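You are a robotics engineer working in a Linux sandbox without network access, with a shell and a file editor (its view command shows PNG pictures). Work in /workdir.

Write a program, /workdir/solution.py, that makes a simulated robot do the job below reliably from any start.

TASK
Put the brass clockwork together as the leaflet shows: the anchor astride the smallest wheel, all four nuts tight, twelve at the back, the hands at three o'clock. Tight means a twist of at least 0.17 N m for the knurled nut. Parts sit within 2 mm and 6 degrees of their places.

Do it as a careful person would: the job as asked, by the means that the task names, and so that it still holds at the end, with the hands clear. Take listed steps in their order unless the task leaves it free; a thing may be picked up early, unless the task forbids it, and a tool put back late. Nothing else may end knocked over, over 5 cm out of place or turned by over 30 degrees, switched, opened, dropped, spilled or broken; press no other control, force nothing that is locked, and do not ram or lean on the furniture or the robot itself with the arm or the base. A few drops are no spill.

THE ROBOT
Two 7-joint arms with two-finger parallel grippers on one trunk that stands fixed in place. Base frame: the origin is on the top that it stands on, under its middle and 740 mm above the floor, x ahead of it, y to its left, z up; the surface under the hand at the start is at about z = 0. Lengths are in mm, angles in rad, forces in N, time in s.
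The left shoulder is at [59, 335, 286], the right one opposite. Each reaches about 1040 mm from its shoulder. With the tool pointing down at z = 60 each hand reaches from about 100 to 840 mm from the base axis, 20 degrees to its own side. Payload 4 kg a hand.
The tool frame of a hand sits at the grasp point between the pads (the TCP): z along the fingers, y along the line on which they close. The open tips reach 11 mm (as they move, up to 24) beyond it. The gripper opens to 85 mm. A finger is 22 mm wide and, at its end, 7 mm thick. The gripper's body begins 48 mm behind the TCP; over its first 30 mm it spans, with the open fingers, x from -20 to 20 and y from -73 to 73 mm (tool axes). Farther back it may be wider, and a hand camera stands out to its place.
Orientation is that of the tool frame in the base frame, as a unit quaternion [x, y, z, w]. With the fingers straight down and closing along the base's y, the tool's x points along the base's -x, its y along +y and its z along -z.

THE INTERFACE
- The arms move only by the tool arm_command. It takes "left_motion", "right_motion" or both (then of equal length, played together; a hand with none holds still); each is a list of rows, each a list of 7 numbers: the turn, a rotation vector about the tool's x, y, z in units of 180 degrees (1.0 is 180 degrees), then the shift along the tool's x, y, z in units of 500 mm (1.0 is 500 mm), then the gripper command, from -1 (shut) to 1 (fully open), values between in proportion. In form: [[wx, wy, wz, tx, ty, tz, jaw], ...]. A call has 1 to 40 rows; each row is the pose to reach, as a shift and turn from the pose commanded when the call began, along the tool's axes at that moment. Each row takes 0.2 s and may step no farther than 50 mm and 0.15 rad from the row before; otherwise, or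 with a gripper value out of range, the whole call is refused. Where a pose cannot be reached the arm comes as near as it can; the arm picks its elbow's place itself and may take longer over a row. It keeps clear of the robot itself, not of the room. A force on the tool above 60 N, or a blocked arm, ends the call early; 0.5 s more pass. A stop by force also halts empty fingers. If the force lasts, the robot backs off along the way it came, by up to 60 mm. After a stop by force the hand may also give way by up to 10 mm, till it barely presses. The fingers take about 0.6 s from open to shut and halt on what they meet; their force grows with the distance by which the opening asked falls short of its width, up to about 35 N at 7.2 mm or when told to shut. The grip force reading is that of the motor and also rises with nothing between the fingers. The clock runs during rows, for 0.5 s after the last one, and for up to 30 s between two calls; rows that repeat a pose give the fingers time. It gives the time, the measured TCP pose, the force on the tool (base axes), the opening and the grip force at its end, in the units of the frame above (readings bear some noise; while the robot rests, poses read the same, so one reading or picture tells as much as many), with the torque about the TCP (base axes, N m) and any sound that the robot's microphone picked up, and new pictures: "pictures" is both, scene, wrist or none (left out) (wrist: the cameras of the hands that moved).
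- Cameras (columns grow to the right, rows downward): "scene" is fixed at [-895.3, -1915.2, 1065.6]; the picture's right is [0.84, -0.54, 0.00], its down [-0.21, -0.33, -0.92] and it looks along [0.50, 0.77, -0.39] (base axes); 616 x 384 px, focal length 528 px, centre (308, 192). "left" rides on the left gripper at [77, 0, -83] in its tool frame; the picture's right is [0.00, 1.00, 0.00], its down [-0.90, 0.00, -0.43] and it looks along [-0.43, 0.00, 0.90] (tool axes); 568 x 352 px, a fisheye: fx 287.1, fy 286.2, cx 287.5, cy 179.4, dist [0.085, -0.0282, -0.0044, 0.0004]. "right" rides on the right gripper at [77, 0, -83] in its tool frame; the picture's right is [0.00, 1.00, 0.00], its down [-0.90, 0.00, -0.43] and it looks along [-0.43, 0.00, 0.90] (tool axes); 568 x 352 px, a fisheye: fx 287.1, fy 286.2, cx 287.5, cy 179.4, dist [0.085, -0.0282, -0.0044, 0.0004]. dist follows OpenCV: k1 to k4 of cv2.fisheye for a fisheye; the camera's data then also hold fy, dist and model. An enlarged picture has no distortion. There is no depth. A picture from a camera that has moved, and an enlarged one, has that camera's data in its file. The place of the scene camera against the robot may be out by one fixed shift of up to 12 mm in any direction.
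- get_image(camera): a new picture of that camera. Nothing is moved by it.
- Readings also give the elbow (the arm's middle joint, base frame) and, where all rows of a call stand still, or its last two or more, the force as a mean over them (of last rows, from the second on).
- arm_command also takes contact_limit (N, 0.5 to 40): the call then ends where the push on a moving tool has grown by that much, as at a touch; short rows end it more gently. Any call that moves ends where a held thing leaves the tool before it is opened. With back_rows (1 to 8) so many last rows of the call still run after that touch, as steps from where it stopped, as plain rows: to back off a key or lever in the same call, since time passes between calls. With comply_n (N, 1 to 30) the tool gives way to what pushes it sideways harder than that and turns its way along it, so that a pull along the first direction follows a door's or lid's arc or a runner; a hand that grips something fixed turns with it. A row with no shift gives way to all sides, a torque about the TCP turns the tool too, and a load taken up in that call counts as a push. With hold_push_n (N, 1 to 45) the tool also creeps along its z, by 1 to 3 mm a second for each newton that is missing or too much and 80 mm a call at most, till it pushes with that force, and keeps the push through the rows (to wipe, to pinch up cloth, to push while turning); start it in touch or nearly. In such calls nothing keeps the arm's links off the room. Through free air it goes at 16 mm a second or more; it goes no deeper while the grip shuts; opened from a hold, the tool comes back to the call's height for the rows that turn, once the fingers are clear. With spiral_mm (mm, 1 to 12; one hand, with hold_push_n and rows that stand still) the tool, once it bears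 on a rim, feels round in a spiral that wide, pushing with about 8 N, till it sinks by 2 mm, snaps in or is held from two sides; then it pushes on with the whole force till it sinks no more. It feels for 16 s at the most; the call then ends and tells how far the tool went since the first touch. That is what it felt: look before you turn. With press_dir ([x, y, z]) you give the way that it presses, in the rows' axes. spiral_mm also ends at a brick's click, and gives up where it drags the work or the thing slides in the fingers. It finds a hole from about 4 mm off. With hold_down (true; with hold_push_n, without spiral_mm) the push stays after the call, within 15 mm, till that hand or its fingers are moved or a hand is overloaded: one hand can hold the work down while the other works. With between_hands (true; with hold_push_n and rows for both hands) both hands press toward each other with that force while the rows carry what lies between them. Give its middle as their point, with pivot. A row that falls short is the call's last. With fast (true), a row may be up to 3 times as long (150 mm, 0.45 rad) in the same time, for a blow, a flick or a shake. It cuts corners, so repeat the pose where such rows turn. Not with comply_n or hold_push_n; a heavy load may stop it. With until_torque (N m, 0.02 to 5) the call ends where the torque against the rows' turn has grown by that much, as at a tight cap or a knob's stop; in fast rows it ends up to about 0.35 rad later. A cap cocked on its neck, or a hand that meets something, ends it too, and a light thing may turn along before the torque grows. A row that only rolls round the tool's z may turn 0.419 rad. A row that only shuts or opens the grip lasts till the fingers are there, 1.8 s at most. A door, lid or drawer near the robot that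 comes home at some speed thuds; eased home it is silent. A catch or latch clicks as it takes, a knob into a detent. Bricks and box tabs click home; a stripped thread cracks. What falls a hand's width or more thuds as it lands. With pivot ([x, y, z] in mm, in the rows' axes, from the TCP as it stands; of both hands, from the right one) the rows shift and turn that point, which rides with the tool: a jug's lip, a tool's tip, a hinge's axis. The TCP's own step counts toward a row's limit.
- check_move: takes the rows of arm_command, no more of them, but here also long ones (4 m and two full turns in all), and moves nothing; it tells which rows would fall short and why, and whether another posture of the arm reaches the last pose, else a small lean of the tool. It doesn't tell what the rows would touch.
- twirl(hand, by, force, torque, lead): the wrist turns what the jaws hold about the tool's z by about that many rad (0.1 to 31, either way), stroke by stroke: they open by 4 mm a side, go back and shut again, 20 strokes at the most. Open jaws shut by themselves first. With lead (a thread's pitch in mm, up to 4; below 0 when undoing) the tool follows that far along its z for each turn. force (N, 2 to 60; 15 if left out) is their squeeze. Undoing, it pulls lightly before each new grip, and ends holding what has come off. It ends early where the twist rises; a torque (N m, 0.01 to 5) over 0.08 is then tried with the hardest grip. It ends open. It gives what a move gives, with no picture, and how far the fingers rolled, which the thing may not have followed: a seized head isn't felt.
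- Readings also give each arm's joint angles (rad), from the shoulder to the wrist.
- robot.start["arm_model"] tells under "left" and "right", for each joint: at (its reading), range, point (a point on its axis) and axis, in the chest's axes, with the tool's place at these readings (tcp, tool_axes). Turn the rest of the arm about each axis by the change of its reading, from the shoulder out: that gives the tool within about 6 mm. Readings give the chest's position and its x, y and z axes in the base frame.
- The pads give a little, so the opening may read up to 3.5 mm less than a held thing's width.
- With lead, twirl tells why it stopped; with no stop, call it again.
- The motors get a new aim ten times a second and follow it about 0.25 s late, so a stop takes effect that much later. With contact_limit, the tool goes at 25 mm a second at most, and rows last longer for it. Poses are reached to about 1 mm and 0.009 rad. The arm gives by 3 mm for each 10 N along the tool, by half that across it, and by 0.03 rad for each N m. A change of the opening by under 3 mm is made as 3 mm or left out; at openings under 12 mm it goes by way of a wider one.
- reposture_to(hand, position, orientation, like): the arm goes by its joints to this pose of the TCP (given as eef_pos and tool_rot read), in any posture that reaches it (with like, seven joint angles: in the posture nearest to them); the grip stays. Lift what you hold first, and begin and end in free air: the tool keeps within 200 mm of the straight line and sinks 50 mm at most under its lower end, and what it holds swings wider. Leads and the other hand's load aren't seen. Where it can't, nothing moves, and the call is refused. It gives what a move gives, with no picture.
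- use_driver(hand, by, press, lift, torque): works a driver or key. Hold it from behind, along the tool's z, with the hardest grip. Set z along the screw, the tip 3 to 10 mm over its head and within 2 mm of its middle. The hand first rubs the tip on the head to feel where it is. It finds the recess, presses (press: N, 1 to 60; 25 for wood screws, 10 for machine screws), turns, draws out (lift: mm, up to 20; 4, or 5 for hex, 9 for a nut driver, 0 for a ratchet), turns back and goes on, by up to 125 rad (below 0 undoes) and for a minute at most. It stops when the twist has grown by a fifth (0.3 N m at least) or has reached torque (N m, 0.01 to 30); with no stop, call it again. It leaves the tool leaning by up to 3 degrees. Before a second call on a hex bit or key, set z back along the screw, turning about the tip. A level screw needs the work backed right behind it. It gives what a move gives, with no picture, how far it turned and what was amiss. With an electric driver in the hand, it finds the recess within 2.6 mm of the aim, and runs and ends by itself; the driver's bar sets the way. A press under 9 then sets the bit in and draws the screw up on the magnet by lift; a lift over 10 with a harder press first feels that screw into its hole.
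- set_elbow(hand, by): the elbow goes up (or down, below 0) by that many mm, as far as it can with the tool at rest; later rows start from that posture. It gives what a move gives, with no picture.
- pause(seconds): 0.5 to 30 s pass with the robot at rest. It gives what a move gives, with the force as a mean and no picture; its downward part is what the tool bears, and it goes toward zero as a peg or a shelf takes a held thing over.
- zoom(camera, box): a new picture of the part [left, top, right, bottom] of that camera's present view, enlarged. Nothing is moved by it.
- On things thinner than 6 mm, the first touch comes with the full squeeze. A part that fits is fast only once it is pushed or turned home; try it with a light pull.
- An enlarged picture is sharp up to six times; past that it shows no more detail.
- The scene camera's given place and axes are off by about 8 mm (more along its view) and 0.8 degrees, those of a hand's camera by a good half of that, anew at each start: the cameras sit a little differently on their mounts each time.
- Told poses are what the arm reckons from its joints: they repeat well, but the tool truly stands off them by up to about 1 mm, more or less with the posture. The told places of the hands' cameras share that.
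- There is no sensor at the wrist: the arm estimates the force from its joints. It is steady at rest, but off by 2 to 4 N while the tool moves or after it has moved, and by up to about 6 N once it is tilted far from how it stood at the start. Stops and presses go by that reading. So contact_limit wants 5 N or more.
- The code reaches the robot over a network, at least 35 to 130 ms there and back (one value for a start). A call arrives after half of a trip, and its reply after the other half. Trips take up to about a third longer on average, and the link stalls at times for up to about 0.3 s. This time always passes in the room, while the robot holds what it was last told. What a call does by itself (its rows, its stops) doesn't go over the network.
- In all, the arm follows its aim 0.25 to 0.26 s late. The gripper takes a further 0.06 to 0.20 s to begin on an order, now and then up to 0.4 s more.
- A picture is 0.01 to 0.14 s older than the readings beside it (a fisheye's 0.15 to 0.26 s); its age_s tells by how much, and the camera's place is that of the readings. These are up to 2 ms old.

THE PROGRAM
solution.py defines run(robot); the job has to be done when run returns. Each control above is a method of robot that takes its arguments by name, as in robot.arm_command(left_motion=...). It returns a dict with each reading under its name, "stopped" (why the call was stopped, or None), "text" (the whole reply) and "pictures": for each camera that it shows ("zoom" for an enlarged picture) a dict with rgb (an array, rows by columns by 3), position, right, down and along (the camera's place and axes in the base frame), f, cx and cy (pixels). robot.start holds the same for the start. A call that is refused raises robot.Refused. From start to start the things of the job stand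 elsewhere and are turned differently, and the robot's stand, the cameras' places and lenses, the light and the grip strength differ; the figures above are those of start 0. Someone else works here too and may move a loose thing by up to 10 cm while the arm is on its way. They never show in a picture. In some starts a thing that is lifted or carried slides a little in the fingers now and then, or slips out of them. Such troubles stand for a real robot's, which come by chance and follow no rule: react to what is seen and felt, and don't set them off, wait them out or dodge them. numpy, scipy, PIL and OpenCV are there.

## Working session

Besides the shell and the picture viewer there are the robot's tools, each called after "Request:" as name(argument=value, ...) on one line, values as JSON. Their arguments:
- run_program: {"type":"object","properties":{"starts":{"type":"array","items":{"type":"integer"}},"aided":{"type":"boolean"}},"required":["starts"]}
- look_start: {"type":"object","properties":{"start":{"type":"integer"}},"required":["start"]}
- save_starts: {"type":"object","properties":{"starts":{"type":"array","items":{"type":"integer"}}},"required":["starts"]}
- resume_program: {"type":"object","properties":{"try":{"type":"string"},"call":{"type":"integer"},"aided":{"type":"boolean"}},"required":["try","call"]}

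Start 0 reads:
time: 0.0
left_eef_pos: [425.8, 173.5, 266.2]
left_tool_rot: [-0.001, 1.0, 0.0, 0.0]
left_wrist_force: [0.0, 0.0, 0.0]
left_moment: [0.0, 0.0, 0.0]
left_grip_width: 85.3
left_finger_force: 0.0
left_joint angles: [-0.096, 0.326, -0.663, 1.681, 0.213, 1.21, 2.522]
left_elbow: [190.1, 349.1, 686.1]
right_eef_pos: [466.1, -279.6, 350.2]
right_tool_rot: [0.0, 1.0, 0.001, 0.001]
right_wrist_force: [0.0, 0.0, 0.0]
right_moment: [0.0, 0.0, 0.0]
right_grip_width: 85.3
right_finger_force: 0.0
right_joint angles: [-0.679, 0.524, -1.335, 1.428, 0.506, 1.58, 2.525]
right_elbow: [213.1, -465.9, 652.9]
chest position: [-0.0, 0.1, 285.8]
chest axes: [[1.0, 0.0004, 0.0], [-0.0004, 1.0, 0.0], [0.0, 0.0, 1.0]]
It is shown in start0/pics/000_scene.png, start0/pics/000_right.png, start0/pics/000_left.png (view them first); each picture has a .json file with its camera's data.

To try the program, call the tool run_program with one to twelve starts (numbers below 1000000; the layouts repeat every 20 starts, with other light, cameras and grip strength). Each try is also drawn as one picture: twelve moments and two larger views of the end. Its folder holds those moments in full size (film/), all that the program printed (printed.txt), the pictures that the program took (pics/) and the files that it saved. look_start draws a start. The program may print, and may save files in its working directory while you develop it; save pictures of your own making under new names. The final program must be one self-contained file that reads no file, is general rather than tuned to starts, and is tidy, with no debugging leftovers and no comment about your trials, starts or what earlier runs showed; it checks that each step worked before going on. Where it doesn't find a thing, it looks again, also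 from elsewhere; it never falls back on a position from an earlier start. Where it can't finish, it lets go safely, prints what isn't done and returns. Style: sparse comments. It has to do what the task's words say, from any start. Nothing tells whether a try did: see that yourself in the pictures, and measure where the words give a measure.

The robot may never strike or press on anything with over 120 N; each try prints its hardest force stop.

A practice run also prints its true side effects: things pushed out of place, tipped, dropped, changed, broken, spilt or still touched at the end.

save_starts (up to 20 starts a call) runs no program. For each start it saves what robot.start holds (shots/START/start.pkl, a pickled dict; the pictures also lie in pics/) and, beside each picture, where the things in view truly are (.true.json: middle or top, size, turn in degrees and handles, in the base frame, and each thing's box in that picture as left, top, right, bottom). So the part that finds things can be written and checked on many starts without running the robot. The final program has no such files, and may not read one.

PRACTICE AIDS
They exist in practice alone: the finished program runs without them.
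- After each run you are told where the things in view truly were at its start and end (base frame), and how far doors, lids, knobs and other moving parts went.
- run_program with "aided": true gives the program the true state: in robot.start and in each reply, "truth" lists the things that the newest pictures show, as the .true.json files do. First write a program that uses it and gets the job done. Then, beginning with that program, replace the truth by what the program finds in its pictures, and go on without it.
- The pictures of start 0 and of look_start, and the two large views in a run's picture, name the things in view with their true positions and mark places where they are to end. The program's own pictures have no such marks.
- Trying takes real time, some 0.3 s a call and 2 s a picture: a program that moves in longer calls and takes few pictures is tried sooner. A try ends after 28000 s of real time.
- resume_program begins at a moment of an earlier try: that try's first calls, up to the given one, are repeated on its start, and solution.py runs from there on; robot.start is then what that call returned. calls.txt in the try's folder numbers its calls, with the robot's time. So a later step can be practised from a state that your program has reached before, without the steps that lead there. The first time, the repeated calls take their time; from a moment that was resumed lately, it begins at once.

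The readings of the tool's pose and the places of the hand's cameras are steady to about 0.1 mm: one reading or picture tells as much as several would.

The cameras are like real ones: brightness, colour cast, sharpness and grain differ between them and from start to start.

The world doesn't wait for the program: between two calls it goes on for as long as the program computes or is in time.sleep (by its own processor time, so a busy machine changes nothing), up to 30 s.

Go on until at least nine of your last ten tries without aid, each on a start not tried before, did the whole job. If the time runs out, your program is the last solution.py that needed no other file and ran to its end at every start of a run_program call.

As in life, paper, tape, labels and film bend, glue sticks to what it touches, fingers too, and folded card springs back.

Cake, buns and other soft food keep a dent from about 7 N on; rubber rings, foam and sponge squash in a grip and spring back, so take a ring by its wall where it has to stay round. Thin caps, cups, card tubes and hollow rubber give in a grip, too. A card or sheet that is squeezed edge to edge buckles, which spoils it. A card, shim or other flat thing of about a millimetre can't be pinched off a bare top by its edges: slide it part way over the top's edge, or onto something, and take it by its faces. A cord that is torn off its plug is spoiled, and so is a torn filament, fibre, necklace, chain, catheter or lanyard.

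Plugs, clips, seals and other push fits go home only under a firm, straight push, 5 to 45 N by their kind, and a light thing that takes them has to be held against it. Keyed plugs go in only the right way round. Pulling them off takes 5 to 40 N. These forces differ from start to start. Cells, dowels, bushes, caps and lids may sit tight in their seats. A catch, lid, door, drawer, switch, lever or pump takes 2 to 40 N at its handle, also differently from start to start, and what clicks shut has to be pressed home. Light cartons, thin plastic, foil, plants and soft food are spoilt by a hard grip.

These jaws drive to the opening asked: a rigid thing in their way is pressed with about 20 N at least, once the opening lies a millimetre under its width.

```bash
cd /workdir; ls -laR . | head -50; cat start0/pics/*.json; nproc; free -g; python3 -V; pip list 2>/dev/null | head -60
```

```text
.:
total 16
drwxr-xr-x  4 agent agent 4096 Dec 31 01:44 .
drwxr-xr-x 22 root  root  4096 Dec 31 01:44 ..
drwxr-xr-x  2 agent agent 4096 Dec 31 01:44 pics
drwxr-xr-x  3 agent agent 4096 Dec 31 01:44 start0

./pics:
total 8
drwxr-xr-x 2 agent agent 4096 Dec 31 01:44 .
drwxr-xr-x 4 agent agent 4096 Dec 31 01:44 ..

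./start0:
total 12
drwxr-xr-x 3 agent agent 4096 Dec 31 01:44 .
drwxr-xr-x 4 agent agent 4096 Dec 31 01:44 ..
drwxr-xr-x 2 agent agent 4096 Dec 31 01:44 pics

./start0/pics:
total 1024
drwxr-xr-x 2 agent agent   4096 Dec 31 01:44 .
drwxr-xr-x 3 agent agent   4096 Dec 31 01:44 ..
-rw-r--r-- 1 agent agent    269 Jan  1  1970 000_left.json
-rw-r--r-- 1 agent agent 273377 Jan  1  1970 000_left.png
-rw-r--r-- 1 agent agent    265 Jan  1  1970 000_right.json
-rw-r--r-- 1 agent agent 307791 Jan  1  1970 000_right.png
-rw-r--r-- 1 agent agent    198 Jan  1  1970 000_scene.json
-rw-r--r-- 1 agent agent 440664 Jan  1  1970 000_scene.png
{"position": [348.8, 172.9, 349.0], "right": [-0.0014, 1.0, -0.0004], "down": [0.9027, 0.0014, 0.4301], "along": [0.4301, 0.0002, -0.9027], "f": 287.1, "cx": 287.5, "cy": 179.4, "fy": 286.2, "dist": [0.085, -0.0282, -0.0044, 0.0004], "model": "fisheye", "age_s": 0.218}{"position": [389.9, -278.9, 432.4], "right": [-0.001, 1.0, 0.0004], "down": [0.9024, 0.0008, 0.431], "along": [0.431, 0.0008, -0.9023], "f": 287.1, "cx": 287.5, "cy": 179.4, "fy": 286.2, "dist": [0.085, -0.0282, -0.0044, 0.0004], "model": "fisheye", "age_s": 0.21}{"position": [-895.3, -1915.2, 1065.6], "right": [0.8406, -0.5417, 0.0], "down": [-0.2137, -0.3316, -0.9189], "along": [0.4978, 0.7724, -0.3945], "f": 527.5, "cx": 308.0, "cy": 192.0, "age_s": 0.03}2
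               total        used        free      shared  buff/cache   available
Mem:               3           0           3           0           0           3
Swap:              0           0           0
Python 3.13.15
```

View /workdir/start0/pics/000_scene.png

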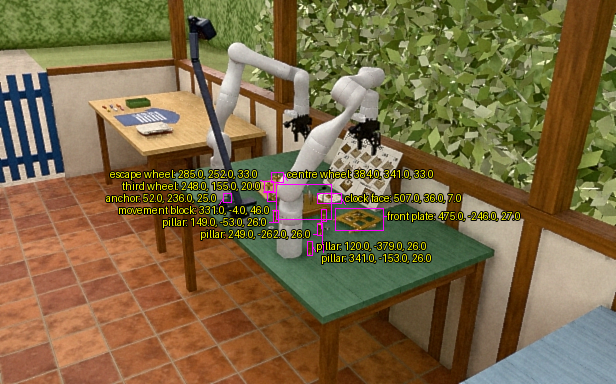

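View /workdir/start0/pics/000_left.png

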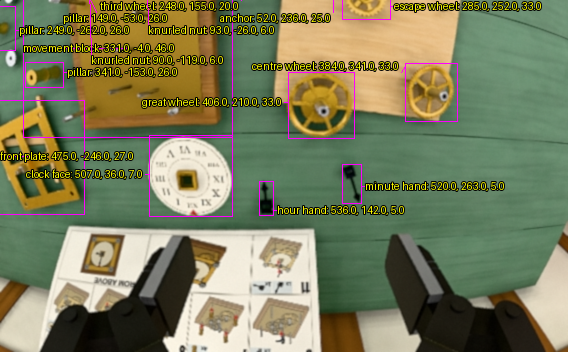

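View /workdir/start0/pics/000_right.png

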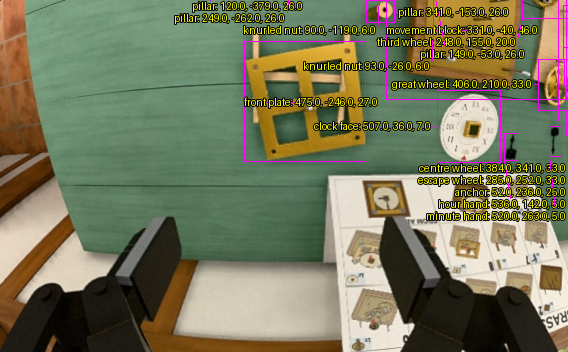

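Request:
save_starts(starts=[0,1,2,3,4,5,6,7,8,9,10,11,12,13,14,15,16,17,18,19])

```text
shots/0: start.pkl, pics/000_scene.true.json, pics/000_right.true.json, pics/000_left.true.json
shots/1: start.pkl, pics/000_scene.true.json, pics/000_right.true.json, pics/000_left.true.json
shots/2: start.pkl, pics/000_scene.true.json, pics/000_right.true.json, pics/000_left.true.json
shots/3: start.pkl, pics/000_scene.true.json, pics/000_right.true.json, pics/000_left.true.json
shots/4: start.pkl, pics/000_scene.true.json, pics/000_right.true.json, pics/000_left.true.json
shots/5: start.pkl, pics/000_scene.true.json, pics/000_right.true.json, pics/000_left.true.json
shots/6: start.pkl, pics/000_scene.true.json, pics/000_right.true.json, pics/000_left.true.json
shots/7: start.pkl, pics/000_scene.true.json, pics/000_right.true.json, pics/000_left.true.json
shots/8: start.pkl, pics/000_scene.true.json, pics/000_right.true.json, pics/000_left.true.json
shots/9: start.pkl, pics/000_scene.true.json, pics/000_right.true.json, pics/000_left.true.json
shots/10: start.pkl, pics/000_scene.true.json, pics/000_right.true.json, pics/000_left.true.json
shots/11: start.pkl, pics/000_scene.true.json, pics/000_right.true.json, pics/000_left.true.json
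shots/12: start.pkl, pics/000_scene.true.json, pics/000_right.true.json, pics/000_left.true.json
shots/13: start.pkl, pics/000_scene.true.json, pics/000_right.true.json, pics/000_left.true.json
shots/14: start.pkl, pics/000_scene.true.json, pics/000_right.true.json, pics/000_left.true.json
shots/15: start.pkl, pics/000_scene.true.json, pics/000_right.true.json, pics/000_left.true.json
shots/16: start.pkl, pics/000_scene.true.json, pics/000_right.true.json, pics/000_left.true.json
shots/17: start.pkl, pics/000_scene.true.json, pics/000_right.true.json, pics/000_left.true.json
shots/18: start.pkl, pics/000_scene.true.json, pics/000_right.true.json, pics/000_left.true.json
shots/19: start.pkl, pics/000_scene.true.json, pics/000_right.true.json, pics/000_left.true.json
```

Request:
look_start(start=1)

```text
time: 0.0
left_eef_pos: [421.5, 182.8, 347.7]
left_tool_rot: [0.0, 1.0, 0.0, -0.001]
left_wrist_force: [0.0, 0.0, 0.0]
left_moment: [0.0, 0.0, 0.0]
left_grip_width: 85.2
left_finger_force: 0.0
left_joint angles: [-0.024, 0.229, -0.524, 1.501, 0.115, 1.445, 2.639]
left_elbow: [152.0, 337.9, 695.9]
right_eef_pos: [417.2, -193.4, 347.2]
right_tool_rot: [0.0, 1.0, 0.0, 0.001]
right_wrist_force: [0.0, 0.0, 0.0]
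right_moment: [0.0, 0.0, 0.0]
right_grip_width: 85.2
right_finger_force: 0.1
right_joint angles: [-0.286, 0.258, -0.845, 1.522, 0.194, 1.447, 2.578]
right_elbow: [157.2, -366.0, 693.9]
chest position: [0.0, 0.1, 285.8]
chest axes: [[1.0, 0.0004, 0.0], [-0.0004, 1.0, 0.0], [0.0, 0.0, 1.0]]
pictures: runs/002_start1/pics/000_scene.png, runs/002_start1/pics/000_right.png, runs/002_start1/pics/000_left.png
```

```bash
cd /workdir; ls -R shots/0 runs; cat shots/0/pics/000_scene.true.json; echo; cat shots/0/pics/000_left.true.json; python3 -c "
import pickle
s=pickle.load(open('shots/0/start.pkl','rb'))
for k,v in s.items():
    if k=='pictures':
        for c,p in v.items(): print(c,{a:(b if a!='rgb' else b.shape) for a,b in p.items()})
    else: print(k,v)
"; python3 -c "
import numpy,scipy,cv2,PIL; print(numpy.__version__,scipy.__version__,cv2.__version__,PIL.__version__)"; python3 -c "import matplotlib"; which gcc g++ cc
```

```text
runs:
002_start1

runs/002_start1:
pics

runs/002_start1/pics:
000_left.json
000_left.png
000_right.json
000_right.png
000_scene.json
000_scene.png

shots/0:
pics
start.pkl

shots/0/pics:
000_left.json
000_left.png
000_left.true.json
000_right.json
000_right.png
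000_right.true.json
000_scene.json
000_scene.png
000_scene.true.json
{"time_s": 0.0, "things": [{"name": "movement block", "centre": [331.0, -4.0, 46.0], "size": [190.0, 190.0, 91.0], "yaw": -91.0, "tilt": 0, "foot_top_z": [0.0, 91.0], "box": [276, 184, 331, 219]}, {"name": "great wheel", "centre": [406.0, 210.0, 33.0], "size": [75.0, 75.0, 50.0], "yaw": 145.0, "tilt": 0, "foot_top_z": [8.0, 58.0]}, {"name": "centre wheel", "centre": [384.0, 341.0, 33.0], "size": [63.0, 63.0, 50.0], "yaw": -122.0, "tilt": 5, "foot_top_z": [5.0, 62.0], "box": [271, 172, 283, 182]}, {"name": "third wheel", "centre": [248.0, 155.0, 20.0], "size": [53.0, 53.0, 50.0], "yaw": -113.0, "tilt": 53, "foot_top_z": [-21.0, 61.0], "box": [267, 192, 276, 201]}, {"name": "escape wheel", "centre": [285.0, 252.0, 33.0], "size": [44.0, 44.0, 50.0], "yaw": 20.0, "tilt": 0, "foot_top_z": [8.0, 58.0], "box": [264, 181, 273, 191]}, {"name": "anchor", "centre": [52.0, 236.0, 25.0], "size": [26.0, 45.0, 50.0], "yaw": -143.0, "tilt": 0, "foot_top_z": [0.0, 50.0], "box": [223, 193, 231, 202]}, {"name": "pillar", "centre": [149.0, -53.0, 26.0], "size": [20.0, 20.0, 51.0], "yaw": -173.0, "tilt": 0, "foot_top_z": [0.0, 51.0], "box": [273, 210, 278, 222]}, {"name": "pillar", "centre": [120.0, -379.0, 26.0], "size": [20.0, 20.0, 51.0], "yaw": 42.0, "tilt": 0, "foot_top_z": [0.0, 51.0], "box": [307, 241, 312, 255]}, {"name": "pillar", "centre": [249.0, -262.0, 26.0], "size": [20.0, 20.0, 51.0], "yaw": 98.0, "tilt": 0, "foot_top_z": [0.0, 51.0], "box": [317, 223, 322, 235]}, {"name": "pillar", "centre": [341.0, -153.0, 26.0], "size": [20.0, 20.0, 51.0], "yaw": 146.0, "tilt": 0, "foot_top_z": [0.0, 51.0], "box": [321, 209, 326, 221]}, {"name": "front plate", "centre": [475.0, -246.0, 27.0], "size": [156.0, 156.0, 37.0],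 "yaw": -80.0, "tilt": 0, "foot_top_z": [9.0, 46.0], "box": [335, 208, 383, 230]}, {"name": "clock face", "centre": [507.0, 36.0, 7.0], "size": [120.0, 120.0, 13.0], "yaw": -91.0, "tilt": 0, "foot_top_z": [0.0, 13.0], "box": [317, 193, 341, 203]}, {"name": "hour hand", "centre": [536.0, 142.0, 5.0], "size": [18.0, 47.0, 10.0], "yaw": 94.0, "tilt": 0, "foot_top_z": [0.0, 11.0]}, {"name": "minute hand", "centre": [520.0, 263.0, 5.0], "size": [14.0, 61.0, 10.0], "yaw": -69.0, "tilt": 0, "foot_top_z": [0.0, 11.0]}, {"name": "knurled nut", "centre": [93.0, -26.0, 6.0], "size": [25.0, 25.0, 12.0], "yaw": -23.0, "tilt": 0, "foot_top_z": [0.0, 12.0]}, {"name": "knurled nut", "centre": [90.0, -119.0, 6.0], "size": [25.0, 25.0, 12.0], "yaw": 59.0, "tilt": 0, "foot_top_z": [0.0, 12.0]}]}
{"time_s": 0.0, "things": [{"name": "movement block", "centre": [331.0, -4.0, 46.0], "size": [190.0, 190.0, 91.0], "yaw": -91.0, "tilt": 0, "foot_top_z": [0.0, 91.0], "box": [23, -45, 232, 137]}, {"name": "great wheel", "centre": [406.0, 210.0, 33.0], "size": [75.0, 75.0, 50.0], "yaw": 145.0, "tilt": 0, "foot_top_z": [8.0, 58.0], "box": [288, 72, 354, 138]}, {"name": "centre wheel", "centre": [384.0, 341.0, 33.0], "size": [63.0, 63.0, 50.0], "yaw": -122.0, "tilt": 5, "foot_top_z": [5.0, 62.0], "box": [405, 63, 457, 121]}, {"name": "third wheel", "centre": [248.0, 155.0, 20.0], "size": [53.0, 53.0, 50.0], "yaw": -113.0, "tilt": 53, "foot_top_z": [-21.0, 61.0], "box": [245, -58, 293, -13]}, {"name": "escape wheel", "centre": [285.0, 252.0, 33.0], "size": [44.0, 44.0, 50.0], "yaw": 20.0, "tilt": 0, "foot_top_z": [8.0, 58.0], "box": [342, -28, 390, 19]}, {"name": "anchor", "centre": [52.0, 236.0, 25.0], "size": [26.0, 45.0, 50.0], "yaw": -143.0, "tilt": 0, "foot_top_z": [0.0, 50.0], "box": [337, -161,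 349, -154]}, {"name": "pillar", "centre": [149.0, -53.0, 26.0], "size": [20.0, 20.0, 51.0], "yaw": -173.0, "tilt": 0, "foot_top_z": [0.0, 51.0], "box": [63, -111, 130, -55]}, {"name": "pillar", "centre": [120.0, -379.0, 26.0], "size": [20.0, 20.0, 51.0], "yaw": 42.0, "tilt": 0, "foot_top_z": [0.0, 51.0]}, {"name": "pillar", "centre": [249.0, -262.0, 26.0], "size": [20.0, 20.0, 51.0], "yaw": 98.0, "tilt": 0, "foot_top_z": [0.0, 51.0], "box": [-28, 6, 15, 50]}, {"name": "pillar", "centre": [341.0, -153.0, 26.0], "size": [20.0, 20.0, 51.0], "yaw": 146.0, "tilt": 0, "foot_top_z": [0.0, 51.0], "box": [25, 62, 63, 87]}, {"name": "front plate", "centre": [475.0, -246.0, 27.0], "size": [156.0, 156.0, 37.0], "yaw": -80.0, "tilt": 0, "foot_top_z": [9.0, 46.0], "box": [-11, 100, 84, 214]}, {"name": "clock face", "centre": [507.0, 36.0, 7.0], "size": [120.0, 120.0, 13.0], "yaw": -91.0, "tilt": 0, "foot_top_z": [0.0, 13.0], "box": [149, 135, 232, 216]}, {"name": "hour hand", "centre": [536.0, 142.0, 5.0], "size": [18.0, 47.0, 10.0], "yaw": 94.0, "tilt": 0, "foot_top_z": [0.0, 11.0], "box": [259, 181, 273, 215]}, {"name": "minute hand", "centre": [520.0, 263.0, 5.0], "size": [14.0, 61.0, 10.0], "yaw": -69.0, "tilt": 0, "foot_top_z": [0.0, 11.0], "box": [342, 164, 361, 203]}, {"name": "knurled nut", "centre": [93.0, -26.0, 6.0], "size": [25.0, 25.0, 12.0], "yaw": -23.0, "tilt": 0, "foot_top_z": [0.0, 12.0], "box": [109, -133, 144, -105]}, {"name": "knurled nut", "centre": [90.0, -119.0, 6.0], "size": [25.0, 25.0, 12.0], "yaw": 59.0, "tilt": 0, "foot_top_z": [0.0, 12.0], "box": [52, -114, 87, -81]}]}stopped None
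text time: 0.0
left_eef_pos: [425.8, 173.5, 266.2]
left_tool_rot: [-0.001, 1.0, 0.0, 0.0]
left_wrist_force: [0.0, 0.0, 0.0]
left_moment: [0.0, 0.0, 0.0]
left_grip_width: 85.3
left_finger_force: 0.0
left_joint angles: [-0.096, 0.326, -0.663, 1.681, 0.213, 1.21, 2.522]
left_elbow: [190.1, 349.1, 686.1]
right_eef_pos: [466.1, -279.6, 350.2]
right_tool_rot: [0.0, 1.0, 0.001, 0.001]
right_wrist_force: [0.0, 0.0, 0.0]
right_moment: [0.0, 0.0, 0.0]
right_grip_width: 85.3
right_finger_force: 0.0
right_joint angles: [-0.679, 0.524, -1.335, 1.428, 0.506, 1.58, 2.525]
right_elbow: [213.1, -465.9, 652.9]
chest position: [-0.0, 0.1, 285.8]
chest axes: [[1.0, 0.0004, 0.0], [-0.0004, 1.0, 0.0], [0.0, 0.0, 1.0]]
time 0.0
left_eef_pos [425.8, 173.5, 266.2]
left_tool_rot [-0.001, 1.0, 0.0, 0.0]
left_wrist_force [0.0, 0.0, 0.0]
left_moment [0.0, 0.0, 0.0]
left_grip_width 85.3
left_finger_force 0.0
left_joint angles [-0.096, 0.326, -0.663, 1.681, 0.213, 1.21, 2.522]
left_elbow [190.1, 349.1, 686.1]
right_eef_pos [466.1, -279.6, 350.2]
right_tool_rot [0.0, 1.0, 0.001, 0.001]
right_wrist_force [0.0, 0.0, 0.0]
right_moment [0.0, 0.0, 0.0]
right_grip_width 85.3
right_finger_force 0.0
right_joint angles [-0.679, 0.524, -1.335, 1.428, 0.506, 1.58, 2.525]
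right_elbow [213.1, -465.9, 652.9]
chest position [-0.0, 0.1, 285.8]
chest axes [[1.0, 0.0004, 0.0], [-0.0004, 1.0, 0.0], [0.0, 0.0, 1.0]]
scene {'position': array([ -895.3, -1915.2,  1065.6]), 'right': array([ 0.8406, -0.5417,  0.    ]), 'down': array([-0.2137, -0.3316, -0.9189]), 'along': array([ 0.4978,  0.7724, -0.3945]), 'f': 527.5, 'cx': 308.0, 'cy': 192.0, 'age_s': 0.03, 'rgb': (384, 616, 3)}
right {'position': array([ 389.9, -278.9,  432.4]), 'right': array([-1.e-03,  1.e+00,  4.e-04]), 'down': array([9.024e-01, 8.000e-04, 4.310e-01]), 'along': array([ 4.310e-01,  8.000e-04, -9.023e-01]), 'f': 287.1, 'cx': 287.5, 'cy': 179.4, 'fy': 286.2, 'dist': array([ 0.085 , -0.0282, -0.0044,  0.0004]), 'model': 'fisheye', 'age_s': 0.21, 'rgb': (352, 568, 3)}
left {'position': array([348.8, 172.9, 349. ]), 'right': array([-1.4e-03,  1.0e+00, -4.0e-04]), 'down': array([0.9027, 0.0014, 0.4301]), 'along': array([ 4.301e-01,  2.000e-04, -9.027e-01]), 'f': 287.1, 'cx': 287.5, 'cy': 179.4, 'fy': 286.2, 'dist': array([ 0.085 , -0.0282, -0.0044,  0.0004]), 'model': 'fisheye', 'age_s': 0.218, 'rgb': (352, 568, 3)}
arm_model {'left': {'at': [-0.09564, 0.32585, -0.66357, 1.68023, 0.21258, 1.20882, 2.52287], 'range': [[-3.05433, 3.05433], [-2.19911, 2.19911], [-3.05433, 3.05433], [0.03491, 2.53073], [-3.05433, 3.05433], [-2.04204, 2.04204], [-3.05433, 3.05433]], 'point': [[60.0, 330.0, -128.3], [59.5, 335.4, 0.0], [125.9, 348.1, 199.3], [189.7, 349.2, 399.9], [345.4, 230.9, 327.3], [426.0, 173.4, 289.8], [425.9, 173.2, 122.4]], 'axis': [[0.0, 0.0, -1.0], [-0.0955, 0.9954, 0.0], [0.3187, 0.0306, 0.9474], [0.5056, 0.8399, -0.1972], [0.7621, -0.5419, -0.3542], [0.5795, 0.815, 0.0001], [-0.0001, 0.0002, -1.0]], 'slides': [False, False, False, False, False, False, False], 'tcp': [425.9, 173.3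, -19.7], 'tool_axes': [[-1.0, -0.0007, 0.0001], [-0.0007, 1.0, 0.0002], [-0.0001, 0.0002, -1.0]]}, 'right': {'at': [-0.67928, 0.52273, -1.33588, 1.42681, 0.50684, 1.57882, 2.52479], 'range': [[-3.05433, 3.05433], [-2.19911, 2.19911], [-3.05433, 3.05433], [0.03491, 2.53073], [-3.05433, 3.05433], [-2.04204, 2.04204], [-3.05433, 3.05433]], 'point': [[60.0, -330.0, -128.3], [56.6, -334.2, 0.0], [134.3, -405.1, 182.3], [212.8, -466.6, 367.7], [379.6, -341.5, 372.7], [465.9, -280.1, 373.7], [465.9, -279.8, 206.3]], 'axis': [[0.0, 0.0, 1.0], [0.6282, 0.778, 0.0], [-0.3884, 0.3136, -0.8665], [-0.5094, 0.7104, 0.4856], [-0.8156, -0.5785, -0.0093], [-0.5785, 0.8157, 0.0001], [-0.001, -0.0009, 1.0]], 'slides': [False, False, False, False, False, False, False], 'tcp': [466.1, -279.6, 64.2], 'tool_axes': [[-1.0, -0.0002, -0.001], [-0.0002, 1.0, 0.0009], [0.001, 0.0009, -1.0]]}}
2.3.5 1.16.1 4.12.0 12.3.0Traceback (most recent call last):
  File "<string>", line 1, in <module>
    import matplotlib
ModuleNotFoundError: No module named 'matplotlib'
which: no gcc in (/usr/local/sbin:/usr/local/bin:/usr/sbin:/usr/bin:/sbin:/bin)
which: no g++ in (/usr/local/sbin:/usr/local/bin:/usr/sbin:/usr/bin:/sbin:/bin)
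which: no cc in (/usr/local/sbin:/usr/local/bin:/usr/sbin:/usr/bin:/sbin:/bin)
```

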